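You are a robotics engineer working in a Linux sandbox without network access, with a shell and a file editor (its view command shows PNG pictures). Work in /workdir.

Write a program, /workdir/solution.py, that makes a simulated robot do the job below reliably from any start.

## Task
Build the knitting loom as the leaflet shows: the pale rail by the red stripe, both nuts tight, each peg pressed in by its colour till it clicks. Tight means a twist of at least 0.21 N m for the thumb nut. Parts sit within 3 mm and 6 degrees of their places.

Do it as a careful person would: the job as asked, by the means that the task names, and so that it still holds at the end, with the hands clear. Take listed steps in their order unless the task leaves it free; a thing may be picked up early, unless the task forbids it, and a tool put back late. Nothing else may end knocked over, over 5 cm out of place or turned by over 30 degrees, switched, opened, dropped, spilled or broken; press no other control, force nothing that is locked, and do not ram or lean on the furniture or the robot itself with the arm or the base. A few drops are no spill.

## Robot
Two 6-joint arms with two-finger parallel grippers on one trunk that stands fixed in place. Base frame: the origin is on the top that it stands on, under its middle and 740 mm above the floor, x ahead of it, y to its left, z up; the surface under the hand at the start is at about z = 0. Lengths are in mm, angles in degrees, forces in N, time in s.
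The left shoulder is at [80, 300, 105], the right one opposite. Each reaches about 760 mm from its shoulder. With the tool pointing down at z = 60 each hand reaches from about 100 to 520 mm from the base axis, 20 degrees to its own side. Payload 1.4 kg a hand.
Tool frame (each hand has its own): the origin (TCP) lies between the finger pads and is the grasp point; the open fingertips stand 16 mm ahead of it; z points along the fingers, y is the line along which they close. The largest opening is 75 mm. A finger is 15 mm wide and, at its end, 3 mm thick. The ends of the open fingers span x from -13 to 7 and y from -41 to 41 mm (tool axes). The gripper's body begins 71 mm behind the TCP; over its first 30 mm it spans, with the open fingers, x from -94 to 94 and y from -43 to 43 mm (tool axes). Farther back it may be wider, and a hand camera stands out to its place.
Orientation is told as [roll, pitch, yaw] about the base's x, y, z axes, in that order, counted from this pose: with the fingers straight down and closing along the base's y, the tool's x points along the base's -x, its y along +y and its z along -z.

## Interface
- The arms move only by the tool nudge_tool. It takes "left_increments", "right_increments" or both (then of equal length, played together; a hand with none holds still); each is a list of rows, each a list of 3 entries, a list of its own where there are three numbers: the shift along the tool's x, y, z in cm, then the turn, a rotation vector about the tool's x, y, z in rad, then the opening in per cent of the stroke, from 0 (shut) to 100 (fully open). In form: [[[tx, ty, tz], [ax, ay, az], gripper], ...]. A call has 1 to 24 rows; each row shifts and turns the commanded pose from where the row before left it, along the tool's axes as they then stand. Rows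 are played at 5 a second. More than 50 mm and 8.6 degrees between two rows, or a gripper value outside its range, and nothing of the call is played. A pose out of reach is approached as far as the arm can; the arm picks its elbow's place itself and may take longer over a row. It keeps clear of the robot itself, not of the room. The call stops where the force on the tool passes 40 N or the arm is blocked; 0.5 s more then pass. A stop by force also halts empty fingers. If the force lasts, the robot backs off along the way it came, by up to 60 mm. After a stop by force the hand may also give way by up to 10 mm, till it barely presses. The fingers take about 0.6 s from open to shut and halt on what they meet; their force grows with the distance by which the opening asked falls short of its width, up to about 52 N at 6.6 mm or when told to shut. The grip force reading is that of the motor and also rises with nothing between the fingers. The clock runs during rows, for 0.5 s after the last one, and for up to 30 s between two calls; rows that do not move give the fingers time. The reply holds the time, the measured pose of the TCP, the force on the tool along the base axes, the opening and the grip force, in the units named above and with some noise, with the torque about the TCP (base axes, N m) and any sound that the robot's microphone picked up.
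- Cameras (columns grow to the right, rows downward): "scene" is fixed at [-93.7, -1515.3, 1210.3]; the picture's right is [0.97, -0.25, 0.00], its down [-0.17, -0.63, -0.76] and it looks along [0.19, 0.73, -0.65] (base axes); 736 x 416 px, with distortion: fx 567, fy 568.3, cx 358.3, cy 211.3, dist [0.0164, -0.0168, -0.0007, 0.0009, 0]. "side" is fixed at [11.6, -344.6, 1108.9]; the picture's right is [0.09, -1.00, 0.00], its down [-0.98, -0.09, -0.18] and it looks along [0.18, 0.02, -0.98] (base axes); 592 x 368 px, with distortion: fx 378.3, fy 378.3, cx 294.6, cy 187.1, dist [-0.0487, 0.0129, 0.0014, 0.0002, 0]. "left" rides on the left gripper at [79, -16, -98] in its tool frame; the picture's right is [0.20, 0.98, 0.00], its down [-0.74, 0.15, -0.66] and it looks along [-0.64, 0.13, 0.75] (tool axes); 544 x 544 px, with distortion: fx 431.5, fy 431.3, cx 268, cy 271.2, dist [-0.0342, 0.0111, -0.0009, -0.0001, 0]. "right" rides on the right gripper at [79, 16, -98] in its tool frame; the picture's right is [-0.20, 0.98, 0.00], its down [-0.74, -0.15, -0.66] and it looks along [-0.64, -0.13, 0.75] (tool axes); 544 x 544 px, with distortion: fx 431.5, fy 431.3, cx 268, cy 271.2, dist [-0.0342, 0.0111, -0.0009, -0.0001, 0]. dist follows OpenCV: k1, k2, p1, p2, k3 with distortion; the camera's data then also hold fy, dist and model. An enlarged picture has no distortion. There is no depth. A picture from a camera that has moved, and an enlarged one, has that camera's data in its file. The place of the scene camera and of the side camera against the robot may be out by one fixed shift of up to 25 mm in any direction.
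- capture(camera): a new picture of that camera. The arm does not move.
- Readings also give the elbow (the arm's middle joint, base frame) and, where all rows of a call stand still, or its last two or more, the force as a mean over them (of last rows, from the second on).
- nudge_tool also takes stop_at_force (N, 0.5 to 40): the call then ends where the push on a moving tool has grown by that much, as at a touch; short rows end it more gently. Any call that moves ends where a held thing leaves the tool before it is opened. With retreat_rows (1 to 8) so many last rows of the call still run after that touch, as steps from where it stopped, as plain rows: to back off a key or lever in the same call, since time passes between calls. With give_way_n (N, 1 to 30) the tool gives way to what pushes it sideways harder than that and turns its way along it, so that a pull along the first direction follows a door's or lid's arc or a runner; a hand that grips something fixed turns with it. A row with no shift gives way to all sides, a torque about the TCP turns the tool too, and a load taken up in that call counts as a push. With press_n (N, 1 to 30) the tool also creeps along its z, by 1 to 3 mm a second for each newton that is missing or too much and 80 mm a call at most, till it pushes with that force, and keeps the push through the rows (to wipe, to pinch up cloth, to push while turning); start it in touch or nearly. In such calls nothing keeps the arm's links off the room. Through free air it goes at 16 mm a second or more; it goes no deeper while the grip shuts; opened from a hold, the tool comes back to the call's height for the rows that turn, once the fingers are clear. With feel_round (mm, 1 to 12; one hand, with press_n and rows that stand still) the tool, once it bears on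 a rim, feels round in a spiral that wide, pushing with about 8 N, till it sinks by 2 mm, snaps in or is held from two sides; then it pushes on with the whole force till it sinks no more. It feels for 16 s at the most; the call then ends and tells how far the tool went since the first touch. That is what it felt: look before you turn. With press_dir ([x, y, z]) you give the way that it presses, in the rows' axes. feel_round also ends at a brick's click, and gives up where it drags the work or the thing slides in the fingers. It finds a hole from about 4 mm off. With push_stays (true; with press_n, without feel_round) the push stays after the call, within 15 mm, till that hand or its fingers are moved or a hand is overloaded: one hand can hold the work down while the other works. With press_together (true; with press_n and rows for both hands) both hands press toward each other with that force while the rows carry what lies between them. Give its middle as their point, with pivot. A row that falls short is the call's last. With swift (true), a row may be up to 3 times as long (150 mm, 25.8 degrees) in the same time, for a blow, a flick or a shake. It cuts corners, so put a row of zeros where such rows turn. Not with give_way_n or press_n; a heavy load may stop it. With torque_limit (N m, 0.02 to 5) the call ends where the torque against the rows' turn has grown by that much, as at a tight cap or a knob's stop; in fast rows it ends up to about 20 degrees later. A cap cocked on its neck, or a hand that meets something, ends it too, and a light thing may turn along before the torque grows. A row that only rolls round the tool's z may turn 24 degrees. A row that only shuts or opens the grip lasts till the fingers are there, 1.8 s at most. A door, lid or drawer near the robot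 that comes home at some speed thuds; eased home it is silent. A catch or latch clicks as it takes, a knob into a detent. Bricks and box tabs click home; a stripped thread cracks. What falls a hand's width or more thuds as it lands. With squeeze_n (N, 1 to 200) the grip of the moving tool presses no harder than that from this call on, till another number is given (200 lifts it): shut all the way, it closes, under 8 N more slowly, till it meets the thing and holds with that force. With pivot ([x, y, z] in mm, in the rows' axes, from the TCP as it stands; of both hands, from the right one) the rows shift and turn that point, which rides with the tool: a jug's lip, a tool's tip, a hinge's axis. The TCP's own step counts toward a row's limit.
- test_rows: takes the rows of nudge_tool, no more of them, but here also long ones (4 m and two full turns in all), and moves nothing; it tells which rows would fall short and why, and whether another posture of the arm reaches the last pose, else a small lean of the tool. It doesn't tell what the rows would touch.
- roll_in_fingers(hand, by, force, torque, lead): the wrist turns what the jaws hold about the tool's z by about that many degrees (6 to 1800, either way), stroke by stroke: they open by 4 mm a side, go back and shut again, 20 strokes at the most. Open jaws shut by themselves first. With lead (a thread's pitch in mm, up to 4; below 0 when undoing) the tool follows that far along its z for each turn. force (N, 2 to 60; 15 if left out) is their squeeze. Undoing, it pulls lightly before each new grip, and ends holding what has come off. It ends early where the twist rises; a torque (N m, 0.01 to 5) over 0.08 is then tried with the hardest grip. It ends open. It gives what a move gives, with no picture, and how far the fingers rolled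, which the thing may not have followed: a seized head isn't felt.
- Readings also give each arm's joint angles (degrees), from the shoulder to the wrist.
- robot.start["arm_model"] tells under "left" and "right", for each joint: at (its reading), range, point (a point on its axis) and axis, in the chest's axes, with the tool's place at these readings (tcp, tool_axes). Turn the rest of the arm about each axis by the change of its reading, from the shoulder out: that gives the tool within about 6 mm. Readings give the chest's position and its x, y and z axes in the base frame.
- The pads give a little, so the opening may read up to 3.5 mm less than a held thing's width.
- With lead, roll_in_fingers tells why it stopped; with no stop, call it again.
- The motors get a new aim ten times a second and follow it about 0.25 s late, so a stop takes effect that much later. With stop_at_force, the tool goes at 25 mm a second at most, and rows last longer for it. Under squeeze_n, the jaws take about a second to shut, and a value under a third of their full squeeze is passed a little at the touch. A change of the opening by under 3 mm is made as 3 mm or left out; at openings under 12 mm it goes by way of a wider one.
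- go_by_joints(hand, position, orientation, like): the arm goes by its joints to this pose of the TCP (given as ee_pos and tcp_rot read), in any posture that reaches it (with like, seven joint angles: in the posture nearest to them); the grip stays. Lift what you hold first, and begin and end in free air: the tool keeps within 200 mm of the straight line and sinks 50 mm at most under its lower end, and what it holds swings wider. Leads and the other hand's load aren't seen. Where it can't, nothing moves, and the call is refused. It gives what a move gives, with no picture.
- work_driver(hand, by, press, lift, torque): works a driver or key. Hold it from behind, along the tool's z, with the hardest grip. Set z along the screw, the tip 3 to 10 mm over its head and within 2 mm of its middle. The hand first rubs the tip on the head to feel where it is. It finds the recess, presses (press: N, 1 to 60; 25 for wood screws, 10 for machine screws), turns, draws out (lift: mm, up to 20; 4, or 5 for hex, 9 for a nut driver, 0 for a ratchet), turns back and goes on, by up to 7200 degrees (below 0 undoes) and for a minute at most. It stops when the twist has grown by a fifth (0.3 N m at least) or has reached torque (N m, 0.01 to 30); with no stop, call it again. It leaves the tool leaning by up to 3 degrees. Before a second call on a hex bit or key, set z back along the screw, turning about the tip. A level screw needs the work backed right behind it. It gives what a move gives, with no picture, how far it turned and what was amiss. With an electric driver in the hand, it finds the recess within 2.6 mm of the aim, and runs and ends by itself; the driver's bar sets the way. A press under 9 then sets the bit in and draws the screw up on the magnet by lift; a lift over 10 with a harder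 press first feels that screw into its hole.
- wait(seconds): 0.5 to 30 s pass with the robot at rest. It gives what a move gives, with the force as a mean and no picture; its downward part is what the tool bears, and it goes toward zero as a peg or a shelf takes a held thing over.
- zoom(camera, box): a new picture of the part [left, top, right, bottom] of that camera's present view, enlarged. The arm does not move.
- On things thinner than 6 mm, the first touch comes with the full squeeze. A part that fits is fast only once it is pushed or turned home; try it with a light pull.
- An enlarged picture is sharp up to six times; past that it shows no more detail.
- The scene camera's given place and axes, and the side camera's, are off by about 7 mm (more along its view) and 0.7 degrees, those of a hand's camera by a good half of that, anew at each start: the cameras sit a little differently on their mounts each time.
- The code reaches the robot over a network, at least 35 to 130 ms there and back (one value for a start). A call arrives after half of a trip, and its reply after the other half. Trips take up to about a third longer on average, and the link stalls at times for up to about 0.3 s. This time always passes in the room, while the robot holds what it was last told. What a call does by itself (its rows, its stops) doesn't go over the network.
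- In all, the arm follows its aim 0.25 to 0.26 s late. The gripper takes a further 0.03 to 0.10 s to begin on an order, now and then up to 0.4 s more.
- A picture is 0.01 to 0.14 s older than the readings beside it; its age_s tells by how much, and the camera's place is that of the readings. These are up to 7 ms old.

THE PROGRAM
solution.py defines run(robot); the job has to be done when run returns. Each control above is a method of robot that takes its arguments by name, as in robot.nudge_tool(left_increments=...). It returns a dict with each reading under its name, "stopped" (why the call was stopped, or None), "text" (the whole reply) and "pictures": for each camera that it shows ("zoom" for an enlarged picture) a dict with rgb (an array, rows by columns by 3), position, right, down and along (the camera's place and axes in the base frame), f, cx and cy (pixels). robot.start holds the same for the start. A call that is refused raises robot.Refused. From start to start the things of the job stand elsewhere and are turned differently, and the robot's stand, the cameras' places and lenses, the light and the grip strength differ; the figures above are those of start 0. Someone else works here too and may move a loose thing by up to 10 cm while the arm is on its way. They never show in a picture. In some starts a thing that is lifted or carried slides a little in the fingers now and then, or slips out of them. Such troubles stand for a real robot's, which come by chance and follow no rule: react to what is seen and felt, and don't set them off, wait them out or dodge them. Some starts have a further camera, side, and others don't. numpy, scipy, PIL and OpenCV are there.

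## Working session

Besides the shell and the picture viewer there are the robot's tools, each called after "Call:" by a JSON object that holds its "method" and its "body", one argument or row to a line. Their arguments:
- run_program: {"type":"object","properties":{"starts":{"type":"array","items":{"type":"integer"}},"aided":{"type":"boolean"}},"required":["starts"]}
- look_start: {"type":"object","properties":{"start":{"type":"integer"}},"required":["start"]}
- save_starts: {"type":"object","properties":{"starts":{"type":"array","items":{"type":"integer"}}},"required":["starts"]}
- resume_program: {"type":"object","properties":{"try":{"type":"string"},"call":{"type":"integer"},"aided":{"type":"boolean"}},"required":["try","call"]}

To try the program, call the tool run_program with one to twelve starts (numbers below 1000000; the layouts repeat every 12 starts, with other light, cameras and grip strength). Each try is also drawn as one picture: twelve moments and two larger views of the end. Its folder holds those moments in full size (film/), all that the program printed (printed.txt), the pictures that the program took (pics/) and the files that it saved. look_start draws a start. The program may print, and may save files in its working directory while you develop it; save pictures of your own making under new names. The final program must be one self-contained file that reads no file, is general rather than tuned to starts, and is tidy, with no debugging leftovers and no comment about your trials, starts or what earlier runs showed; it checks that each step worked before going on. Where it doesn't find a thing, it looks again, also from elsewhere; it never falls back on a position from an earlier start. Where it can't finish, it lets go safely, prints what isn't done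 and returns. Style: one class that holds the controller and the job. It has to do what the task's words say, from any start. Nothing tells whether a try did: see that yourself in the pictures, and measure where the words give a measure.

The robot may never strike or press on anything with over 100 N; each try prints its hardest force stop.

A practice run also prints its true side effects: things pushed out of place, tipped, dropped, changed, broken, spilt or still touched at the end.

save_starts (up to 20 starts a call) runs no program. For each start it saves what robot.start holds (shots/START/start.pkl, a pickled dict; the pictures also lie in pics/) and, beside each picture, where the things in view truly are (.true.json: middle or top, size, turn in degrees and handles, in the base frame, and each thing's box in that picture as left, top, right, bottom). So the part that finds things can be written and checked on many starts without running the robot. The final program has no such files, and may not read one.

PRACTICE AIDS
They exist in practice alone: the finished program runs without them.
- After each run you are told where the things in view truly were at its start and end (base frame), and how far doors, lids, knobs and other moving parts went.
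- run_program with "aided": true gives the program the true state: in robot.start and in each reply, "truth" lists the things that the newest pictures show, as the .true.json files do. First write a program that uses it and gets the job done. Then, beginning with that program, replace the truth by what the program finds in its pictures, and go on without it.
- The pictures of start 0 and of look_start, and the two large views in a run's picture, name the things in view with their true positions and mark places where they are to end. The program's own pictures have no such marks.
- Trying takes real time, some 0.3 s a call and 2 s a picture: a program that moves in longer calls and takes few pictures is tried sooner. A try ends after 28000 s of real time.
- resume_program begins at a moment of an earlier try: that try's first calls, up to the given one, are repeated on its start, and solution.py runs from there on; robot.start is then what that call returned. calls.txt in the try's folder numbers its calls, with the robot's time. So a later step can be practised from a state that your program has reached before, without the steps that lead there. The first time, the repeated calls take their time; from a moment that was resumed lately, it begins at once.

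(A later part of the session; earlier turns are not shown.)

```bash
cd /workdir && cat src/c_est.py src/d_mov.py
```

```text
# ---------------------------------------------------------------- the controller and the job

ON_TABLE = spread(30, 0.1, 0.05, 20)
IN_HOLE = spread(0.5, 0.3, 2, 0)
CLUTTER_TOP = 160
HOVER = 50  # how far short of a grip the hand stops to look
DETOUR = 4  # the risk that is put on laying a part down and taking it again
SWEEP = 112  # degrees to either side in a stroke on a nut
# The way of a peg's head as the peg is stood up: away from the rail's side, above the table, the hand's lean.
SWIVEL = ((62, 50, 0), (62, 22.5, 0), (31, 22.5, 0), (31, 45, 3), (22, 59, 6), (12, 65, 8), (1, 67, 8), (22, 80, 8))
# For each joint, in degrees: its offset, its sag for one N m, and a rest that changes as the arm moves.
FLAWS = np.array([[0] * 6, [0, 0.03, 0.05, 0.4, 0.9, 0.5], [0] * 6])
FLAW_DOUBTS = np.array([[0.1, 1, 1.2, 3, 2, 2.5], [0, 0.05, 0.08, 0.25, 0.3, 0.3], [0.1, 0.05, 0.07, 0.12, 0.15, 0.2]])


class LoomBuilder:
    """Keeps one Kalman filter over the arm's errors and the poses of all things, and does the job by it."""

    def __init__(self, robot):
        self.robot, self.arm = robot, arm_of(robot.start)
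        self.flaws, self.covariance = FLAWS.copy(), np.diag(FLAW_DOUBTS.ravel() ** 2)
        self.joints = np.array(robot.start["right_joint angles"])[JOINTS]
        self.frames, self.things, self.held = [], [], None
        picture, tool = robot.start["pictures"]["right"], tool_of(robot.start)
        self.grey = grey_of(picture["rgb"])
        self.lens = Record(f=picture["f"], centre=(picture["cx"], picture["cy"]), size=picture["rgb"].shape[1::-1])
        self.table = thing("table", np.eye(4), [])
        self.foot = self.follow(thing("foot", np.eye(4), []), self.table, spread(0, 5, 0.7, 0))
        self.wrist = Record(pose=tool)
        self.hand = self.follow(thing("hand", tool, []), self.wrist, spread(1.5, 1.5, 0.4, 0.4))
        mount = frame_of([picture["right"], picture["down"], picture["along"]], picture["position"])
        self.camera = self.follow(thing("camera", mount, []), self.hand, spread(3, 3, 0.5, 0.5))
        self.read(robot.start)
        self.aim, self.sent, self.opening, self.heard = self.joints, tool, STROKE, ""
        self.lead, self.home, self.trouble = np.zeros(6), shifted(tool, 50 * EZ), None
        self.fixtures, self.clutter = fixtures_of(robot.start), np.full(TABLE.shape[:2], 500.0)

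    # ------------------------------------------------------------ where everything is

    def follow(self, item, parent, doubt):
        """Takes a thing into the filter."""
        size = len(self.covariance)
        item.slot, self.covariance = slice(size, size + 6), np.pad(self.covariance, (0, 6))
        self.frames.append(item)
        self.tie(item, parent, item.pose, doubt)
        return item

    def tie(self, item, parent, frame, doubt, seat=None):
        """The thing is now at this pose and rides on parent, loose or in a seat."""
        item.parent, item.seat, item.pose, item.local = parent, seat, frame, inverse(parent.pose) @ frame
        self.covariance[item.slot] = self.covariance[:, item.slot] = 0
        self.loosen(item, doubt)

    def loosen(self, item, doubt):
        """Allows for the thing having moved by this much."""
        own = both(item.parent.pose[:3, :3].T) @ doubt
        self.covariance[item.slot, item.slot] += own @ own.T

    def causes(self, joints):
        """What each of the flaws is multiplied by in this posture."""
        return np.array([np.ones(6), weight_on_joints(posture(self.arm, joints)), np.ones(6)])

    def refresh(self):
        causes = self.causes(self.joints)
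        state = posture(self.arm, self.joints + (self.flaws * causes).sum(0))
        self.wrist.pose, self.wrist.rates = self.foot.local @ state.tool, np.tile(state.rates, 3) * causes.ravel()
        for item in self.frames * 3:
            item.pose = item.parent.pose @ item.local

    def rates(self, item):
        """The thing's twist for a change of each number in the filter."""
        if item is self.table:
            return np.zeros((6, len(self.covariance)))
        parent = self.foot if item is self.wrist else item.parent
        rates = lever(item.pose[:3, 3] - parent.pose[:3, 3]) @ self.rates(parent)
        if item is self.wrist:
            rates[:, :FLAWS.size] = item.rates
        else:
            rates[:, item.slot] = both(parent.pose[:3, :3])
        return rates

    def rates_in_view(self, item):
        return self.rates(item) - lever(item.pose[:3, 3] - self.camera.pose[:3, 3]) @ self.rates(self.camera)

    def doubt_in_view(self, item):
        rates = self.rates_in_view(item)
        return 1.5 * np.linalg.cholesky(rates @ self.covariance @ rates.T + spread(0.3, 0.3, 0.1, 0.1) ** 2)

    def weigh(self, item, sighting):
        """What the fit of one thing means for the filter, and how surprising it is."""
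        rates, sight = self.rates_in_view(item), np.r_[item.pose[:3, 3] - self.camera.pose[:3, 3], 0, 0, 0]
        shared = self.covariance @ rates.T
        unsure = rates @ shared + spread(0.1, 0.1, 0.04, 0.03) ** 2 + 0.001 ** 2 * np.outer(sight, sight)
        trust = np.linalg.inv(np.eye(6) + sighting.information @ unsure)
        pull = trust @ (sighting.pull + sighting.information @ twist_between(item.pose, sighting.pose))
        return shared, trust, pull, pull @ unsure @ pull

    def learn(self, item, sighting):
        """Corrects the filter by the fit of one thing; a surprise is put down to something having moved."""
        surprise = self.weigh(item, sighting)[-1]
        if surprise > 12: note('surprise', item.kind, item.parent.kind if item is not self.hand else '', surprise, sighting.count, sighting.share, twist_between(item.pose, sighting.pose) * DEG)  # DEV
        if surprise > 25 and item is not self.hand:
            moved = item
            while moved.seat and not moved.parent.seen:
                moved = moved.parent
            self.loosen(moved, spread(4, 0, 0, 2) if moved.parent is self.table else spread(1.5, 1.5, 2, 1))
        shared, trust, pull, _ = self.weigh(item, sighting)
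        gain, change = shared @ trust, shared @ pull
        self.covariance -= gain @ sighting.information @ shared.T
        self.covariance = (self.covariance + self.covariance.T) / 2
        self.flaws += change[:FLAWS.size].reshape(FLAWS.shape)
        for frame in self.frames:
            frame.local = twisted(frame.local, change[frame.slot])
        self.refresh()

    def read(self, reply):
        """Takes in the readings of a reply."""
        joints = joints_at(self.arm, tool_of(reply), np.array(reply["right_joint angles"])[JOINTS])
        kept, rest = np.exp(-norm(joints - self.joints) / 40), slice(FLAWS.size - 6, FLAWS.size)
        self.flaws[-1] *= kept
        self.covariance[rest] *= kept
        self.covariance[:, rest] *= kept
        self.covariance[rest, rest] += (1 - kept ** 2) * np.diag(FLAW_DOUBTS[-1] ** 2)
        self.reply, self.joints, self.width, self.push = reply, joints, reply["right_width"], reply["right_force"][2]
        self.hand.shape = hand_shape(self.width)
        self.refresh()

    def all_of(self, *kinds):
        return [item for item in self.things if item.kind in kinds]

    def besides(self, *items):
        return [other for other in [self.hand, *self.things] if all(other is not item for item in items)]

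    # ------------------------------------------------------------ looking

    def track(self, view, item):
        """Looks for a thing where it should be: True if it is there, False if not, None if hidden."""
        view.camera = self.camera.pose
        sighting = fit(view, item, self.besides(item), self.doubt_in_view(item))
        self.trace(view, item, sighting)  # DEV
        if sighting.count >= 25 and sighting.share > 0.55:
            self.learn(item, sighting)
            item.missed = 0
            return True
        return False if sighting.count >= 50 and sighting.share < 0.4 else None

    def discover(self, view, kind):
        """Adds the things of this kind that lie in the view, or moves those there that are not where they were."""
        view.camera = self.camera.pose
        doubt = spread(3, 1, 0.5, 4) if self.all_of("stand") else spread(6, 6, 3, 3)
        sure = [item for item in self.things if item.seen or (item.seen is None and item.kind != kind)]
        for sighting in detect(view, kind, [self.hand, *sure], doubt):
            found = thing(kind, resting(kind, sighting.pose))
            if any(item.kind == kind and distance(item, found) < 12 for item in sure):
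                continue
            strays = [item for item in self.all_of(kind) if not item.seen and item.parent is self.table]
            full = len(self.all_of(kind)) >= COUNT[kind]
            strays = [item for item in strays if distance(item, found) < (150 if full or item.missed else 20)]
            if strays:
                found = min(strays, key=lambda item: distance(item, found) - 100 * item.missed)
                if kind in SLABS and found.pose[:, 0] @ sighting.pose[:, 0] < 0:
                    sighting.pose = sighting.pose @ level((0, 0, 0), 180)
                self.tie(found, self.table, resting(kind, sighting.pose), ON_TABLE)
            elif full:
                continue
            else:
                self.things.append(self.follow(found, self.table, ON_TABLE))
            self.learn(found, sighting)
            found.seen, found.missed = True, 0
            self.trace(view, found, sighting, "new")  # DEV

    def forget(self, item):
        self.things = [other for other in self.things if other is not item and other.parent is not item]

    def discover_standing(self, view, parent):
        """Adds the pegs that stand in the holes of the holder or a rail."""
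        for seat, colour in product(HOLES[parent.kind], PEGS):
            if any(item.parent is parent and item.seat == seat for item in self.things):
                continue
            view.camera = self.camera.pose
            peg = thing(colour, parent.pose @ pose(at=(*seat, HEIGHT[parent.kind] - PEG_SPIGOT)))
            pixels = project(view, place(peg.pose, np.outer([16, 30, 52], EZ)))
            if in_picture(view, pixels).all() and likeness(colours_at(view, pixels[None]), colour).mean() > 0.6:
                sighting = fit(view, peg, self.besides(), IN_HOLE + spread(0.5, 0.5, 0, 0))
                if sighting.count >= 35 and sighting.share > 0.75:
                    self.things.append(self.follow(peg, parent, IN_HOLE))
                    peg.seat, peg.seen = seat, self.track(view, peg)

    def study(self, view, kinds=()):
        """Checks all known things against a view and searches it for more of these kinds."""
        for item in sorted(self.things, key=lambda item: -item.shape[0].radius):
            item.seen = self.track(view, item)
            item.missed += item.seen is False
        for item in self.things:
            if item.seen and item.seat and item.parent.seen is None:
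                item.parent.seen = True
        kinds = [kind for kind in COUNT if kind in kinds or any(item.missed for item in self.all_of(kind))]
        view.holes = holes_in(view) if kinds else []
        for kind in kinds:
            if kind in PEGS:
                for holder in self.all_of("holder"):
                    self.discover_standing(view, holder)
            if sum(bool(item.seen) for item in self.all_of(kind)) < COUNT[kind]:
                self.discover(view, kind)

    def picture(self, close=None):
        """A new picture of the hand's camera; with close, enlarged round that point."""
        if close is None:
            return developed(self.robot.capture(camera="right")["pictures"]["right"], self.grey)
        self.lens.camera = self.camera.pose
        middle = np.clip(project(self.lens, close), 110, np.array(self.lens.size) - 110).astype(int)
        reply = self.robot.zoom(camera="right", box=np.r_[middle - 110, middle + 110].tolist())
        return developed(reply["pictures"]["zoom"], self.grey)

    def look(self, kinds=(), close=None):
        view = self.picture(close)
        self.study(view, kinds)
        self.record(view)  # DEV
        return view

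    def survey(self):
        """Looks all round; learns the arm's errors, where the kit lies and where other things stand."""
        views = []
        for joints in VIEWS:
            self.travel(self.hand_at(joints))
            views.append(self.picture())
            views[-1].reply = self.reply
        self.track(views[-1], self.hand)
        for kinds, view in product((["stand"], ["holder", *RAILS, "bar", "nut"], PEGS), views):
            self.read(view.reply)
            view.fits = []  # DEV
            self.study(view, kinds)
        cells = []
        for view in views:
            self.read(view.reply)
            self.record(view)  # DEV
            cells.append(bare_table_in(view, [self.fixtures, *self.besides()]))
        shown, bare = np.any(cells, axis=0)
        self.clutter = clutter_gaps(shown & ~bare, self.things)
        note('survey', {k: len(self.all_of(k)) for k in COUNT})  # DEV

    def search(self, kind, found, near):
        """Looks for things of a kind, first round this place and then everywhere, until found() holds."""
        def off_centre(joints):
            camera = self.hand_at(joints) @ self.camera.local
            return norm(near - camera[:3, 3]) / 600 - unit(near - camera[:3, 3]) @ unit(camera[:3, :3] @ (0, -0.2, 1)) * 3

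        for joints in sorted(VIEWS, key=off_centre):
            self.travel(self.hand_at(joints))
            self.look([kind])
            if found():
                return True
        return False

    # ------------------------------------------------------------ moving

    def hand_at(self, joints):
        """Where the hand truly is when the joints read like this."""
        true = joints + (self.flaws * self.causes(joints)).sum(0)
        return self.foot.pose @ posture(self.arm, true).tool @ self.hand.local

    def joints_for(self, hand, near=None, margin=4):
        """The joint readings that truly put the hand at this pose, or None if it is out of reach."""
        joints = true = joints_at(self.arm, inverse(self.foot.pose) @ hand @ inverse(self.hand.local), near)
        if true is None:
            return None
        for _ in range(2):
            joints = true - (self.flaws * self.causes(joints)).sum(0)
        low, high = self.arm.limits
        return joints if (joints > low + margin).all() and (joints < high - margin).all() else None

    def reach(self, hand, near=None):
        joints = self.joints_for(hand, near, 0)
        if joints is None:
            raise RuntimeError("a pose is out of reach")
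        return joints

    def command_for(self, joints):
        return posture(self.arm, np.clip(joints + self.lead, *self.arm.limits)).tool

    def play(self, path, **options):
        """Sends the arm through these joint angles, five a second."""
        for first in range(0, len(path), 24):
            rows, sent = [], self.sent
            for joints in path[first:first + 24]:
                command = self.command_for(joints)
                step, sent = inverse(sent) @ command, command
                rows.append([(step[:3, 3] / 10).tolist(), turn_vector(step[:3, :3]).tolist(), 100 * self.opening / STROKE])
            self.read(self.robot.nudge_tool(right_increments=rows, **options))
            self.aim, self.sent = joints, sent
            self.heard += self.reply["text"]
            if self.reply["stopped"]:
                self.aim, self.sent = self.joints, tool_of(self.reply)
                raise RuntimeError(self.reply["stopped"])

    def between(self, start, end, pace=1.0):
        """Even steps from one posture to another, short enough for a row each."""
        tools = [posture(self.arm, joints).tool for joints in np.linspace(start, end, 5)]
        twists = np.array([twist_between(*pair) for pair in zip(tools, tools[1:])])
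        rows = 4 * max(norm(twists[:, :3], axis=1).max() / 40, norm(twists[:, 3:], axis=1).max() / 0.135) / pace
        return list(np.linspace(start, end, 1 + int(np.ceil(rows)))[1:])

    def raised(self, joints, height):
        """The posture with the hand lifted to this height by shoulder and elbow alone."""
        goal, joints = posture(self.arm, joints).tool[:3, 3], joints.copy()
        goal[2] = max(goal[2], height)
        for _ in range(4):
            state = posture(self.arm, joints)
            joints[1:3] += np.linalg.lstsq(state.rates[:3, 1:3], goal - state.tool[:3, 3], rcond=0.1)[0]
        return joints

    def room(self, hand, opening, spared=None, carried=None):
        """The gaps that the hand at this pose, with the points that it carries, keeps from known things and clutter."""
        points = hand_skin(round(opening)) if carried is None else np.vstack([hand_skin(round(opening)), carried])
        points = place(hand, points)
        cells = np.clip((points - TABLE[0, 0])[:, :2] / CELL, 0, np.array(self.clutter.shape) - 1).astype(int)
        others = [self.fixtures, *self.besides(self.hand, self.held, spared)]
        return np.array([clearance(points, others, min(30, 8 + points[:, 2].min())),
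                         np.maximum(self.clutter[tuple(cells.T)], points[:, 2] - CLUTTER_TOP).min()])

    def carried(self):
        return place(self.held.local, thing_skin(self.held.kind)) if self.held else None

    def travel(self, hand):
        """Takes the hand to a pose in free air by the lowest way that has room."""
        goal, carried, opening = self.reach(hand), self.carried(), max(self.opening, self.width)

        def room(joints):
            return self.room(self.hand_at(joints), opening, carried=carried)

        needed, ways = np.minimum(18, np.minimum(room(self.aim), room(goal)) - 2), []
        for height in range(40, 221, 20):
            start, end = self.raised(self.aim, height), self.raised(goal, height)
            least = np.min([needed, *map(room, self.between(start, end, 0.5))], axis=0)
            ways.append(((needed - least) @ (1, 0.1) + height / 100, start, end))
            if (least >= needed).all():
                break
        _, start, end = min(ways, key=lambda way: way[0])
        path = [self.aim, *self.between(self.aim, start, 0.7), *self.between(start, end), *self.between(end, goal, 0.7)]
        self.lead = np.zeros(6)
        self.play([*path[1:-1], (path[-2:][0] + 3 * goal) / 4, goal, goal])

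    def line(self, hand, speed=60):
        """Moves the hand straight to a pose, at this many mm a second."""
        start, path = self.hand_at(self.aim), [self.aim]
        twist = twist_between(start, hand)
        rows = 1 + int(max(5 * norm(twist[:3]) / speed, norm(twist[3:]) / 0.12))
        for row in range(rows):
            path.append(self.reach(twisted(start, twist * (row + 1) / rows), path[-1]))
        self.lead = np.clip(self.lead + 3 * (path[-1] - path[0]) * DRAG, -DRAG, DRAG)
        self.play(path[1:])

    def settle(self, hand, point=(0, 0, 0), tolerance=0.7):
        """Shakes the friction out of the joints until this point of the tool is where the pose puts it."""
        self.lead = np.zeros(6)
        for trust in (1, 0.6, 0.5, 0.4, 0.4, 0.4):
            goal = self.reach(hand, self.aim)
            self.play(self.between(self.aim, goal, 0.5)[:-1] + [goal + STICTION * swing for swing in WIGGLE])
            self.sent = self.command_for(goal + trust * (self.joints - goal))
            if norm((place(self.hand.pose, point) - place(hand, point)) * (1, 1, 0.6)) < tolerance:
                break

    def relax(self):
        """Takes the command back to where the arm is, so that it presses on nothing."""
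        self.lead = np.zeros(6)
        self.play(self.between(self.aim, self.joints, 0.5))

    def set_fingers(self, opening, squeeze=200):
        self.opening = opening
        self.play([self.aim] * 2, squeeze_n=squeeze)

    def creep(self, hand):
        """A short straight move, after which the command makes up for what the moving joints missed."""
        before = self.aim
        self.line(hand, 20)
        moving = np.clip(abs(self.aim - before) / 0.5, 0, 1)
        self.sent = self.command_for(self.aim + 0.7 * moving * (self.joints - self.aim))
```

```bash
cd /workdir && cat src/e_plan.py src/b_vis.py
```

```text
    # ------------------------------------------------------------ choosing how

    def strain(self, hands, roll=0):
        """How awkward the worst of these poses is: by the wrist's roll and by a stretched elbow."""
        worst, joints = 0, None
        for hand in hands:
            joints = self.joints_for(hand, joints)
            if joints is None or joints[2] < 33:
                return np.inf
            worst = max(worst, ((joints[5] - roll) / 100) ** 2 + max(50 - joints[2], 0) / 6)
        return worst

    def risk(self, item, grip, spared):
        """How risky a grip is; it also settles how far the fingers open for it."""
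        strain = self.strain([hand_on(item, grip, back) for back in (0, HOVER)])
        if strain == np.inf:
            return strain
        choices = []
        for play in (7, 5, 3.5, 2.5):
            rooms = [self.room(hand_on(item, grip, back), grip.width + 2 * play, spared) for back in (0, 8, 20)]
            choices.append((min(play, np.min(rooms, axis=0)[0]), play))
            if choices[-1][0] > play - 1:
                break
        gap, play = max(choices)
        grip.opening = grip.width + 2 * play
        gap = min(gap, self.room(hand_on(item, grip, HOVER), STROKE, spared)[0])
        return grip.cost + strain + 0.5 * max(5.5 - gap, 0) ** 2 + max(20 - rooms[0][1], 0) / 5

    def best_grip(self, items, spared=None):
        """The least risky way to take one of these parts: its risk, the part and the grip."""
        options = [(DETOUR * (not grip.direct) + min(item.missed, 3) + lies(item), item, grip)
                   for item in items for grip in grips_for(item) if grip.direct or spared is None]
        best = (np.inf, None, None)
        for extra, item, grip in sorted(options, key=lambda option: option[0] + option[2].cost):
            if extra + grip.cost < best[0] - 0.1:
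                best = min(best, (extra + self.risk(item, grip, spared or item), item, grip), key=lambda entry: entry[0])
        return best

    def best_seating(self, step, parent):
        """Which way round the held part goes to its place."""
        def risk(goal):
            hands = [self.hand_over(goal, height) for height in (0, step.entry + 25)]
            return self.strain(hands, -70 * (step.kind == "nut")) + max(6 - self.room(hands[0], self.width + 12)[0], 0) / 2

        return min((Record(parent=parent, local=level((*step.seat, step.height), heading))
                    for heading in step.headings), key=risk)

    def best_resting_place(self):
        """The hand's pose that lays the held part on free table, where it can be taken again directly."""
        item, carried = self.held, self.carried()
        lowest = min(place(self.hand.pose, carried)[:, 2].min(), place(self.hand.pose, hand_skin(20))[:, 2].min() - 1)
        centred = shifted(self.hand.pose, -np.r_[middle_of(item)[:2], lowest])
        spots = [place(level((*self.arm.points[0, :2], 0), bearing), EX * reach)
                 for bearing in range(-80, 81, 8) for reach in range(210, 391, 30)]
        others, best = [self.fixtures, *self.besides(self.hand, item)], (np.inf, None)
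        for spot in sorted(spots, key=lambda spot: norm(spot - middle_of(item))):
            way = norm(spot - middle_of(item)) / 100
            if way + 1.5 > best[0] or clearance(spot[None] + 5 * EZ, others, 50) < 35:
                continue
            for heading in range(0, 360, 20):
                hand = level(spot, heading) @ centred
                risk = way + self.strain([hand, hand @ pose(at=-HOVER * EZ)])
                if risk < best[0] and clearance(place(hand, carried), others) > 18:
                    risk += np.maximum((8, 20) - self.room(hand, self.width + 14), 0).sum()
                    risk += self.best_grip([thing(item.kind, resting(item.kind, hand @ item.local))], item)[0] - lies(item)
                    best = min(best, (risk, hand), key=lambda entry: entry[0])
        if best[1] is None:
            raise RuntimeError("there is no free place on the table")
        return best[1]

    def swivel_way(self, lane):
        """The hand's poses that hook the held peg's tip under a rail and lift its head till it hangs."""
        stand, head = self.all_of("stand")[0], place(self.held.local, EZ * PEG_HEAD)
        return [stand.pose @ lane @ pose(facing(90, lean), (0, PIN_Y + 13 + away, height)) @ pose(at=-head)
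                for away, height, lean in SWIVEL]

    def best_lane(self):
        def risk(lane):
            way = self.swivel_way(lane)
            gaps = np.min([self.room(hand, self.width, carried=self.carried()) for hand in way[:2]]
                          + [self.room(hand, self.width) for hand in way[2:-3]], axis=0)
            return (self.strain(way) + np.maximum((9, 20) - gaps, 0) @ (1, 0.1)
                    + max(2 - self.room(way[-2], self.width)[0], 0) + norm((way[0] - self.hand.pose)[:3, 3]) / 300)

        return min((level((x, 0, 0), side) for x in range(-80, 81, 20) for side in (0, 180)), key=risk)
# ---------------------------------------------------------------- pictures

SWELL = 0.3  # pixels
# The ranges of hue, saturation, chroma and vividness.
COLOURS = {"red": ((-12, 10), (0.22, 2), (0.2, 2), (0, 2)),
           "orange": ((10, 29), (0.3, 2), (0.1, 2), (0.88, 2)),
           "dark": ((11, 30), (0.18, 2), (0.02, 0.32), (0, 0.92)),
           "pale": ((29, 85), (0.15, 0.6), (0.08, 2), (0, 2)),
           "brass": ((28, 62), (0.42, 2), (0.08, 2), (0, 2)),
           "teal": ((135, 200), (0.16, 2), (0.05, 2), (0, 2))}


def grey_of(rgb):
    """The colour cast of a picture, from its pixels of bare table."""
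    pixels = cv2.blur(rgb[:200], (3, 3)).reshape(-1, 3)[::7].astype(float)
    top = pixels.max(1)
    pixels = pixels[(np.ptp(pixels, axis=1) < 0.27 * top) & (top > 60) & (top < 235)]
    return np.median(pixels / pixels.mean(1, keepdims=True), axis=0) if len(pixels) > 100 else np.ones(3)


def developed(picture, grey):
    """A picture without lens distortion and colour cast."""
    f, centre, rgb = picture["f"], np.array([picture["cx"], picture["cy"]]), picture["rgb"]
    ideal = np.array([[f, 0, centre[0]], [0, f, centre[1]], [0, 0, 1]])
    lens = ideal.copy()
    lens[1, 1] = picture.get("fy", f)
    maps = cv2.initUndistortRectifyMap(lens, np.array(picture.get("dist", np.zeros(5)), float), None, ideal,
                                       rgb.shape[1::-1], cv2.CV_32FC1)
    smooth = cv2.GaussianBlur((rgb / (255 * grey)).astype(np.float32), (0, 0), 0.6)
    return Record(rgb=cv2.remap(smooth, *maps, cv2.INTER_CUBIC, borderMode=cv2.BORDER_REPLICATE), f=f, centre=centre)


def likeness(colours, stuff):
    """How much each colour of a two-dimensional array looks like this stuff, from 0 to 1."""
    hue, saturation, value = cv2.split(cv2.cvtColor(np.maximum(colours, 1e-3), cv2.COLOR_RGB2HSV))
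    result = 1.0
    measures = wrapped(hue - 90) + 90, saturation, saturation * value, saturation + 0.6 * value
    for measure, (low, high), soft in zip(measures, COLOURS[stuff], (6, 0.1, 0.06, 0.1)):
        result = np.minimum(result, np.clip(0.5 + np.minimum(measure - low, high - measure) / soft, 0, 1))
    return result


def project(view, points):
    local = place(inverse(view.camera), points)
    return view.centre + view.f * local[..., :2] / np.maximum(local[..., 2:], 1)


def rays_through(view, pixels):
    return np.c_[(pixels - view.centre) / view.f, np.ones(len(pixels))] @ view.camera[:3, :3].T


def at_height(view, pixels, height):
    """Where the rays through these pixels meet a level plane."""
    eye, rays = view.camera[:3, 3], rays_through(view, pixels)
    return eye + rays * ((height - eye[2]) / np.minimum(rays[:, 2:], -1e-3))


def in_picture(view, pixels, margin=4):
    return ((pixels > margin) & (pixels < np.array(view.rgb.shape[1::-1]) - 1 - margin)).all(-1)


def colours_at(view, pixels):
    return cv2.remap(view.rgb, pixels.astype(np.float32), None, cv2.INTER_LINEAR, borderMode=cv2.BORDER_REPLICATE)


def rim_of(view, corners, spacing):
    """Evenly spaced points on the outline of a convex piece, and their outward normals in the picture."""
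    pixels = project(view, corners)
    ring = cv2.convexHull(pixels.astype(np.float32), returnPoints=False)[:, 0]
    ring = np.r_[ring, ring[0]]
    sides = np.diff(pixels[ring], axis=0)
    run = np.r_[0, np.cumsum(norm(sides, axis=1) + 1e-9)]
    count = int(np.clip(run[-1] / spacing, 10, 600))
    steps = np.interp((np.arange(count) + 0.5) / count * run[-1], run, np.arange(len(run)))
    side, part = steps.astype(int), steps[:, None] % 1
    return corners[ring[side]] * (1 - part) + corners[ring[side + 1]] * part, unit(sides[side][:, ::-1] * (1, -1))


def outline(view, item, others):
    """The points of a thing's outline that should show in a view, with their normals and stuff."""
    points, normals, stuff = [np.zeros((0, 3))], [np.zeros((0, 2))], []
    for piece in item.shape:
        corners = place(item.pose, piece.points)
        ahead = place(inverse(view.camera), corners)[:, 2]
        if piece.traced and ahead.min() < 30 < ahead.max() and len(corners) == 8:
            cuts = [corners[a] + (corners[b] - corners[a]) * (30 - ahead[a]) / (ahead[b] - ahead[a])
                    for a, b in product(np.flatnonzero(ahead < 30), np.flatnonzero(ahead > 30))]
            corners = np.vstack([corners[ahead > 30], cuts])
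        elif not piece.traced or ahead.min() < 5:
            continue
        rim, outward = rim_of(view, corners, 2.5 if piece.radius < 40 else 6)
        points.append(rim)
        normals.append(outward)
        stuff += [piece.stuff] * len(rim)
    points, normals, stuff = np.vstack(points), np.vstack(normals), np.array(stuff, object)
    keep = in_picture(view, project(view, points))
    points, normals, stuff = points[keep], normals[keep], stuff[keep]
    pixels, depth = project(view, points), place(inverse(view.camera), points)[:, 2]
    rays = rays_through(view, np.vstack([pixels - 1.2 * normals, pixels + 2.5 * normals]))
    far, met, owner = (np.split(a, 2) for a in first_hits(view.camera[:3, 3], rays, [item, *others]))
    keep = ((owner[0] == 0) & (met[0] == stuff) & (met[1] != stuff) & (far[0] > depth - 8)
            & (far[1] > depth - np.where(owner[1] == 0, 6, 3)))
    return points[keep], normals[keep], stuff[keep]


def edge_strength(view, pixels, normals, stuff, reach):
    """Along each normal, in half pixels: the colour change, and how much it looks like this stuff's edge."""
    offsets = np.arange(-reach - 2.5, reach + 2.6, 0.5)
    colours = colours_at(view, pixels[:, None] + offsets[:, None] * normals[:, None])
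    tones = np.sqrt(np.maximum(colours, 0))
    change = norm(tones[:, 6:-4] - tones[:, 4:-6], axis=2)
    brighter = (tones[:, 8:-2] - tones[:, 2:-8]).mean(2)
    gate = np.ones_like(change)
    for name in set(stuff):
        rows = stuff == name
        if name in COLOURS:
            like = likeness(colours[rows], name)
            inside = like[:, 1:-9]
            if name in ("brass", "pale"):
                inside = np.maximum(inside, (colours[rows, 1:-9, 1] > 0.85) & (brighter[rows] < 0))
            elif name == "orange":
                inside = np.maximum(inside, 0.6 * likeness(colours[rows, 1:-9], "dark"))
            elif name == "teal":
                inside = np.maximum(inside, 0.6 * cv2.dilate(inside, np.ones((1, 8)), anchor=(7, 0)))
            gate[rows] = inside * (1 - 0.9 * like[:, 10:])
        elif name not in ("steel", "bore"):
            gate[rows] = (brighter[rows] < 0) == (name == "white")
    return offsets[5:-5], change, gate * change ** 2 / (change ** 2 + 0.035 ** 2)


def edge_rates(view, points, normals, origin):
    """How far each outline point moves along its normal, in pixels, for a twist about origin."""
    local = place(inverse(view.camera), points)
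    rate = np.c_[normals, -(normals * local[:, :2]).sum(1) / local[:, 2]] * view.f / local[:, 2:]
    rate = rate @ view.camera[:3, :3].T
    return np.c_[rate, np.cross(points - origin, rate)]


def search_pose(view, item, others, doubt):
    """Tries many poses at once and gives the best step, in standard deviations of the doubt."""
    points, normals, stuff = outline(view, item, others)
    if len(points) < 12:
        return np.zeros(6)
    rates = edge_rates(view, points, normals, item.pose[:3, 3]) @ doubt
    reach = int(np.clip(3 * norm(rates, axis=1).max(), 4, 60))
    strength = edge_strength(view, project(view, points), normals, stuff, reach)[2]
    dice, rows = np.random.default_rng(0), np.arange(len(points))
    steps = np.vstack([np.zeros(6), 1.2 * dice.normal(size=(500, 6))])
    for blur in np.geomspace(max(reach / 3, 2), 1.5, 5):
        wide = cv2.GaussianBlur(cv2.dilate(strength, np.ones((1, int(blur) | 1))), (0, 1), blur)
        columns = np.clip(np.rint(2 * (steps @ rates.T + reach)).astype(int), 0, 4 * reach)
        score = wide[rows, columns].mean(1) - 0.002 * (steps ** 2).sum(1)
        best = steps[np.argsort(-score)[:25]]
        steps = np.vstack([best, best[dice.integers(8, size=300)]
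                           + dice.normal(size=(300, 25)) @ (best - best.mean(0)) / 7])
    return steps[0]


def fit(view, item, others, doubt):
    """Moves a thing's outline onto the edges in a view; blur may swell the whole outline a little.

    Gives the pose, what the edges tell about it (an information matrix and their pull), how many
    outline points should show and the share of them that lie on an edge.
    """
    trial = thing(item.kind, item.pose, item.shape)
    step = np.r_[search_pose(view, trial, others, doubt), 0]
    for reach, tolerance in ((5, 1.5), (3, 0.8), (3, 0.6)):
        trial.pose = twisted(item.pose, doubt @ step[:6])
        points, normals, stuff = outline(view, trial, others)
        if len(points) < 12:
            return Record(pose=item.pose, count=0, share=0.0)
        offsets, change, strength = edge_strength(view, project(view, points), normals, stuff, reach)
        peaks = (change >= np.roll(change, 1, 1)) & (change >= np.roll(change, -1, 1))
        rows, peak = np.arange(len(points)), (strength * peaks * change ** 0.3 / (1 + (offsets / reach) ** 2)).argmax(1)
        mass = np.maximum(change - 0.6 * change[rows, peak, None], 0) * (abs(offsets - offsets[peak, None]) < 1.6) + 1e-9
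        gaps, found = mass @ offsets / mass.sum(1), (strength * peaks)[rows, peak] > 0.25
        rates = edge_rates(view, points, normals, trial.pose[:3, 3])
        scaled, before = np.c_[rates @ doubt, np.full(len(points), SWELL)], np.r_[step[:6], 0]
        for _ in range(4):
            misses = gaps - scaled @ (step - before)
            weights = found / (1 + (misses / tolerance) ** 2) ** 2 / (0.6 + len(points) / 300)
            step = step + np.linalg.solve(scaled.T * weights @ scaled + np.eye(7), scaled.T @ (weights * misses) - step)
    misses, shared = gaps - scaled @ (step - before), rates.T @ weights
    good = found & (abs(misses) < 1 + 0.2 * view.f / norm(points - view.camera[:3, 3], axis=1))
    return Record(pose=twisted(item.pose, doubt @ step[:6]), pull=rates.T @ (weights * misses),
                  information=rates.T * weights @ rates - np.outer(shared, shared) / (weights.sum() + SWELL ** -2),
                  points=points, good=good, stuff=stuff, misses=misses, normals=normals, swell=step[6] * SWELL, found=found,  # DEV
                  count=len(points), share=good.mean())


def holes_in(view):
    """The rims of dark oval spots, as arrays of pixels."""
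    red, rims = cv2.GaussianBlur(view.rgb[..., 0], (0, 0), 0.7), []
    for size, darkness in product((17, 41), (0.8, 0.62)):
        dark = red < darkness * cv2.morphologyEx(red, cv2.MORPH_CLOSE, np.ones((size, size)))
        for contour in cv2.findContours(dark.astype(np.uint8), cv2.RETR_LIST, cv2.CHAIN_APPROX_NONE)[0]:
            if not 12 <= len(contour) <= 150 or cv2.contourArea(contour, True) > 0:
                continue
            middle, axes, angle = cv2.fitEllipse(contour)
            oval = abs(cv2.contourArea(contour) / (np.pi / 4 * axes[0] * axes[1] + 1e-6) - 1) < 0.08
            if oval and axes[0] > 2.5 and all(norm(rim.mean(0) - middle) > 5 for rim in rims):
                around = np.linspace(0, 2 * np.pi, 16, endpoint=False)
                rim = np.c_[np.cos(around), np.sin(around)] * (np.array(axes) + 1) / 2
                rims.append(middle + rim @ turn_about(EZ, angle)[:2, :2].T)
    return rims


def patches_of(view, stuff, height, least):
    """Patches of this stuff with at least that area in square mm, as points on a level plane."""
    mask = cv2.morphologyEx((likeness(view.rgb, stuff) > 0.5).astype(np.uint8), cv2.MORPH_OPEN, np.ones((3, 3)))
    count, labels, stats, _ = cv2.connectedComponentsWithStats(mask)
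    for label in range(1, count):
        if stats[label, cv2.CC_STAT_AREA] >= 60:
            points = at_height(view, np.argwhere(labels == label)[:, ::-1], height)
            distance = norm(points.mean(0) - view.camera[:3, 3])
            if distance < 600 and len(points) * (distance / view.f) ** 2 > least:
                yield points[::1 + len(points) // 1500]


def stand_guesses(view):
    """Poses of the stand that agree with a red stripe in the view."""
    for points in patches_of(view, "red", PLATE_TOP, 600):
        middle = points.mean(0)
        along = np.linalg.svd(points - middle, full_matrices=False)[2][0]
        run = (points - middle) @ along
        for way, slide in product((along, -along), (run.max() - 100, run.min() + 100)):
            yield level(middle + slide * along + 50 * np.cross(EZ, way) - PLATE_TOP * EZ, heading_of(way))


def peg_guesses(view, colour, floor):
    """Poses of lying pegs that agree with the patches of their colour."""
    for points in patches_of(view, colour, floor + 7, 120):
        for _ in range(3):
            if len(points) < 40:
                break
            lanes = []
            for heading in range(0, 180, 6):
                across = points @ turn_about(EZ, heading)[:, 1]
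                lanes += [(abs(across - offset) < 6.5, heading) for offset in np.arange(across.min(), across.max(), 2)]
            inside = max(lanes, key=lambda lane: lane[0].sum())[0]
            middle = points[inside].mean(0)
            along, across = np.linalg.svd(points[inside] - middle, full_matrices=False)[2][:2]
            run = (points[inside] - middle) @ along
            ends = (run.max() - 30, run.min() + 30)
            for way, slide in product((along, -along), ends if abs(ends[0] - ends[1]) > 8 else [np.mean(ends)]):
                yield lying_peg(middle + slide * along, heading_of(way), floor)
            points = points[abs((points - middle) @ across) > 11]


def drilled_guesses(view, kind, floor):
    """Poses of a rail, bar, nut or the holder that put its holes on holes in the view."""
    spots = []
    for rim in view.holes:
        points = at_height(view, rim, floor + HEIGHT[kind])
        radii = norm(points - points.mean(0), axis=1)
        around = colours_at(view, (rim.mean(0) + 1.7 * (rim - rim.mean(0)))[None])
        wood = {name: likeness(around, name).mean() for name in RAILS}
        suits = wood[kind] > 0.3 if kind in RAILS else kind == "nut" or max(wood.values()) < 0.8
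        if suits and 3 < radii.min() and radii.max() < 7 and norm(points[0] - view.camera[:3, 3]) < 560:
            spots.append(points.mean(0) - HEIGHT[kind] * EZ)
    if kind == "nut":
        return [level(spot, 0) for spot in spots]
    model, guesses = np.array([(x, y, 0.0) for x, y in HOLES[kind]]), []
    for (a, b), (c, d) in product(combinations(spots, 2), permutations(model, 2)):
        if norm(d - c) < 100 and abs(norm(b - a) / norm(d - c) - 1) < 0.06:
            guess = level((a + b) / 2, heading_of(b - a) - heading_of(d - c)) @ pose(at=-(c + d) / 2)
            gaps = norm(place(guess, model)[:, None] - np.array(spots), axis=2).min(1)
            guesses.append((np.maximum(1 - (gaps / 6) ** 2, 0).sum(), guess))
    kept = []
    for votes, guess in sorted(guesses, key=lambda entry: -entry[0]):
        rivals = [(more, norm(other[:3, 3] - guess[:3, 3])) for more, other in kept]
        if not any(gap < 10 or (gap < SHAPES[kind][0].radius and more > votes + 0.8) for more, gap in rivals):
            kept.append((votes, guess))
    return [guess for _, guess in kept[:12]]


def detect(view, kind, others, doubt, floor=0.0):
    """The fits of all things of this kind that show clearly in a view and rest on this floor."""
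    if kind == "stand":
        guesses = stand_guesses(view)
    elif kind in PEGS:
        guesses = peg_guesses(view, kind, floor)
    else:
        guesses = drilled_guesses(view, kind, floor)
    fits = [fit(view, thing(kind, guess), others, doubt) for guess in guesses]
    fits = sorted((f for f in fits if f.count >= 40 and f.share > 0.65), key=lambda f: f.count * (0.6 - f.share))
    room, found = 12 if kind in PEGS else SHAPES[kind][0].radius, []
    while fits:
        best = fits.pop(0)
        gaps = [norm(middle_of(thing(kind, f.pose)) - middle_of(thing(kind, best.pose))) for f in fits]
        if not any(12 < gap < room and f.count * (f.share - 0.6) > 0.93 * best.count * (best.share - 0.6)
                   for f, gap in zip(fits, gaps)):
            found.append(best)
        fits = [f for f, gap in zip(fits, gaps) if gap > room]
    return found


CELL = 5
TABLE = np.moveaxis(np.mgrid[-100:700:CELL, -1000:400:CELL, 0:1][..., 0], 0, -1).astype(float)


def bare_table_in(view, things):
    """Which cells of the table a view shows, and which of them look bare."""
    pixels, eye = project(view, TABLE), view.camera[:3, 3]
    shown = in_picture(view, pixels, 8) & (norm(TABLE - eye, axis=2) < 700)
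    shown[shown] = first_hits(eye, TABLE[shown] - eye, things)[2] < 0
    light = np.log(cv2.GaussianBlur(np.maximum(view.rgb.mean(2), 0), (0, 0), 1) + 0.05)
    colour = cv2.blur(view.rgb, (5, 5))
    busy = cv2.morphologyEx(light, cv2.MORPH_GRADIENT, np.ones((5, 5))) > 0.2
    covered = cv2.dilate(np.uint8(busy | (np.ptp(colour, axis=2) > 0.16 * (colour.max(2) + 0.05))), np.ones((11, 11)))
    return shown, shown & (cv2.remap(covered, pixels.astype(np.float32), None, cv2.INTER_NEAREST) == 0)


def clutter_gaps(covered, things):
    """For each cell of the table, how far it is from large things that aren't part of the kit."""
    covered = np.uint8(covered)
    for item in things:
        cells = (place(item.pose, thing_skin(item.kind)) - TABLE[0, 0])[:, 1::-1] / CELL
        cv2.polylines(covered, [cv2.convexHull(cells.astype(np.int32))], True, 0, 11)
    _, labels, stats, _ = cv2.connectedComponentsWithStats(cv2.morphologyEx(covered, cv2.MORPH_OPEN, np.ones((2, 2))))
    clutter = np.uint8((labels > 0) & (stats[labels, cv2.CC_STAT_AREA] > 300))
    clutter = cv2.morphologyEx(clutter, cv2.MORPH_CLOSE, np.ones((15, 15)))
    outside, inside = (cv2.distanceTransform(mask, cv2.DIST_L2, 5) for mask in (1 - clutter, clutter))
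    return CELL * np.minimum(outside - inside, 100)
```

```bash
cd /workdir && cat dev/harness.py dev/full.py dev/t15.py dev/ed.py; cat tb.sh nt.sh ov.sh; ls dev runs | head -120
```

```text
import pickle as _pk, os as _os, time as _tm, traceback as _tb
np.set_printoptions(precision=2, suppress=True, linewidth=200)
_LOG = open('notes.txt', 'w'); _ST = Record(n=0, t=0.0, v=0, log=[], last=None)
def note(*a):
    print(f'[{_ST.n} t{_ST.t:.0f}]', *[round(float(x), 2) if isinstance(x, (float, np.floating)) else x for x in a], file=_LOG, flush=True)
def _extra(r):
    return [l for l in r['text'].split('\n') if not l.startswith(('left_', 'right_', 'chest', 't:', 'right joints allow', 'stops so far'))]
class _Robot:
    def __init__(s, r): s._r = r; s.start = r.start; s.Refused = r.Refused
    def __getattr__(s, n):
        def f(**k):
            try: r = getattr(s._r, n)(**k)
            finally: _ST.n += 1
            _ST.t = r.get('t', _ST.t); _ST.last = r
            if n not in ('capture', 'zoom') and _extra(r): note('!!', n, _extra(r))
            _ST.log.append((n, k, {**r, 'pictures': {c: {a: b for a, b in p.items() if a != 'rgb'} for c, p in r.get('pictures', {}).items()}}))
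            return r
        return f
def _draw(w):
    im = np.clip(w.rgb[..., ::-1] * 255, 0, 255).astype(np.uint8).copy(); T = []
    for k, f, C, nt in getattr(w, 'fits', []):
        if f.count:
            U = project(Record(camera=C, f=w.f, centre=w.centre), f.points)
            for u, g in zip(U, f.good): cv2.circle(im, (int(u[0] * 8), int(u[1] * 8)), 6, ((255, 200, 0) if nt else (0, 255, 0)) if g else (255, 0, 255), -1, cv2.LINE_AA, 3)
            T.append((f'{k[:2]}{f.count}/{f.share:.2f}', np.array(im.shape[1::-1]) - U.mean(0)))
    im = im[::-1, ::-1].copy()
    for t, u in T:
        for c, th in (((0, 0, 0), 3), ((0, 255, 255), 1)): cv2.putText(im, t, (int(u[0]) - 30, int(u[1]) + 22), 0, .42, c, th)
    return im
def _record(self, view):
    _os.makedirs('ov', exist_ok=True); _ST.v += 1
    cv2.imwrite(f'ov_{_ST.n:04d}_{_ST.v:03d}.jpg', _draw(view)); view.fits = []
def _trace(self, view, item, sighting, nt=''):
    view.__dict__.setdefault('fits', []).append((item.kind, sighting, view.camera.copy(), nt))
def _snap(self):
    _pk.dump({k: v for k, v in self.__dict__.items() if k not in ('robot', 'shot', 'reply', 'trouble')}, open(f'state_{_ST.n:04d}.pk', 'wb'))
LoomBuilder.record, LoomBuilder.trace, LoomBuilder.snap = _record, _trace, _snap
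def _off(self, goal):
    G = goal.parent.pose @ goal.local; A = unit(self.hand.pose[:2, :2].T); d = (self.held.pose - G)[:3, 3]
    return np.r_[A @ d[:2], d[2], 57.3 * A @ (self.held.pose - G)[:2, 2]]
LoomBuilder.off = _off
def truth(*words):
    return [(t['name'][:8], t['centre'], t['yaw'], t['tilt']) for t in (_ST.last.get('truth') or []) if any(w in t['name'] for w in words)]
def run(robot):
    t0 = _tm.process_time()
    try: main(_Robot(robot))
    except Exception: note(_tb.format_exc()); print(_tb.format_exc()[-700:])
    finally: note('cpu', _tm.process_time() - t0); _pk.dump(_ST.log, open('log.pkl', 'wb'))
def resumed(robot, run, n):
    L = LoomBuilder.__new__(LoomBuilder); L.__dict__ = _pk.load(open(f'/workdir/runs/{run}/state_{n:04d}.pk', 'rb')); L.robot = robot; _ST.n = n
    for t in L.things: t.shape = SHAPES[t.kind]
    if not hasattr(L, 'lens'):
        p = _pk.load(open(f"/workdir/shots/{run.split('start')[1]}/start.pkl", 'rb'))['pictures']['right']; L.lens = Record(f=p['f'], centre=(p['cx'], p['cy']), size=(544, 544))
    L.__dict__.setdefault('home', pose(DOWN, (400, -300, 180))); L.trouble = None
    L.read(robot.wait(seconds=0.5)); return L
DEG = np.array([1, 1, 1, 57.3, 57.3, 57.3])
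def main(robot):
    LoomBuilder(robot).build()
exec(open('/workdir/dev/off.py').read())
def ghost(L):
    st=L.all_of('stand')[0];G={'stand':st};out=[]
    for s in leaflet():
        t=thing(s.kind,G[s.on].pose@level((*s.seat,s.height),s.headings[0]));G[s.kind]=t;out.append(t)
    return out
def desc(L,t):
    r,_,g=L.best_grip([t])
    if g is None: return 'none'
    return f"{r:.1f} sp{g.spot[2]:.0f} h{g.heading} l{g.lean} gap{L.room(hand_on(t,g),g.opening,t)[0]:.0f}/{L.room(hand_on(t,g,HOVER),75,t)[0]:.0f} j{L.joints_for(hand_on(t,g)).astype(int)}" if r>6 else ''
for s in range(120,132):
    L=state(f'023_start{s}',48);T=L.all_of(*PEGS,'nut','bar');t0=time.time();a=[desc(L,t) for t in T];print(s,len(T),L.arm.points[0].round(),round(time.time()-t0));L.things+=ghost(L)
    for t,x in zip(T,a):
        y=desc(L,t)
        if x or y: print('  ',t.kind,middle_of(t)[:2].round(),x,'|',y if y!=x else '=')
print(L.arm.limits)
def sub(f,*pairs):
    p=f'/workdir/src/{f}.py' if '/' not in f else f;s=open(p).read()
    for a,b in zip(pairs[::2],pairs[1::2]):
        if isinstance(a,tuple):
            i=s.index(a[0]);j=s.index(a[1],i+1) if a[1] else len(s);s=s[:i]+b+s[j:]
        else:
            assert s.count(a)==1,(f,a,s.count(a));s=s.replace(a,b)
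    open(p,'w').write(s)
#!/bin/bash
for d in runs/$1_start*; do echo "# ${d#runs/}"; grep -E "TROUBLE|left \w+ False|Traceback" $d/notes.txt | sed -E 's/stopped in row [0-9]+ \(right hand\): //; s/; the commanded.*//; s/\(the readings.*//; s/ t[0-9]+\]//; s/TROUBLE //; s/ \[.*//' | awk '{n=substr($1,2); $1=""; if($0==p){c++} else {if(p!="")printf "%s%s x%d; ",f,p,c; p=$0;c=1;f=n}} END{if(p!="")printf "%s%s x%d\n",f,p,c}'; done
#!/bin/bash
awk -v a=$2 -v b=$3 '{n=substr($1,2)+0} n>=a&&n<=b' runs/$1/notes.txt | grep -v -E "\] ==" | sed -E 's/ +/ /g; s/ t[0-9]+\]//; s/namespace//; s/np.float64//; s/array//' | cut -c1-${4:-140}
#!/bin/bash
# ov.sh RUN from to [cols size]
f=$(ls runs/$1/ov_*.jpg | awk -v a=$2 -v b=$3 '{split($0,p,"ov_"); n=substr(p[2],1,4)+0} n>=a&&n<=b')
python3 mont.py v/a.png ${4:-3} ${5:-500} $f
dev:
006_start14.fit
006_start14.pk
006_start2.fit
006_start2.pk
ana.py
ba1.py
ba2.py
ba3.py
ba4.py
base.py
col.py
dims.py
e1.py
e2.py
e3.py
e4.py
e5.py
e6.py
ed.py
full.py
harness.py
off.py
res.py
sh.py
st.py
t1.py
t10.py
t11.py
t12.py
t13.py
t14.py
t15.py
t16.py
t17.py
t18.py
t19.py
t2.py
t3.py
t4.py
t5.py
t6.py
t7.py
t8.py
t9.py
tr.py
world0.pk
world1.pk
world10.pk
world11.pk
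world26.pk
world3.pk
world4.pk
world5.pk
world6.pk
world7.pk
world8.pk
world9.pk
x0.py
x1.py
x2.py
x3.py
x4.py
x5.py
x6.py
x7.py

runs:
002_start0
003_start1
004_start1
004_start100
005_start2
006_start14
006_start2
007_start3
007_start7
008_start14
009_start0
009_start1
009_start10
009_start11
009_start26
009_start3
009_start4
009_start5
009_start6
009_start7
009_start8
009_start9
010_start3
010_start7
011_start6
011_start9
012_start6
012_start7
013_start6
013_start7
014_start3
014_start6
015_start6
016_start6
017_start6
018_start0
018_start3
018_start7
019_start0
019_start3
019_start5
019_start7
020_start3
021_start3
022_start3
023_start120
023_start121
023_start122
023_start123
023_start124
023_start125
023_start126
```

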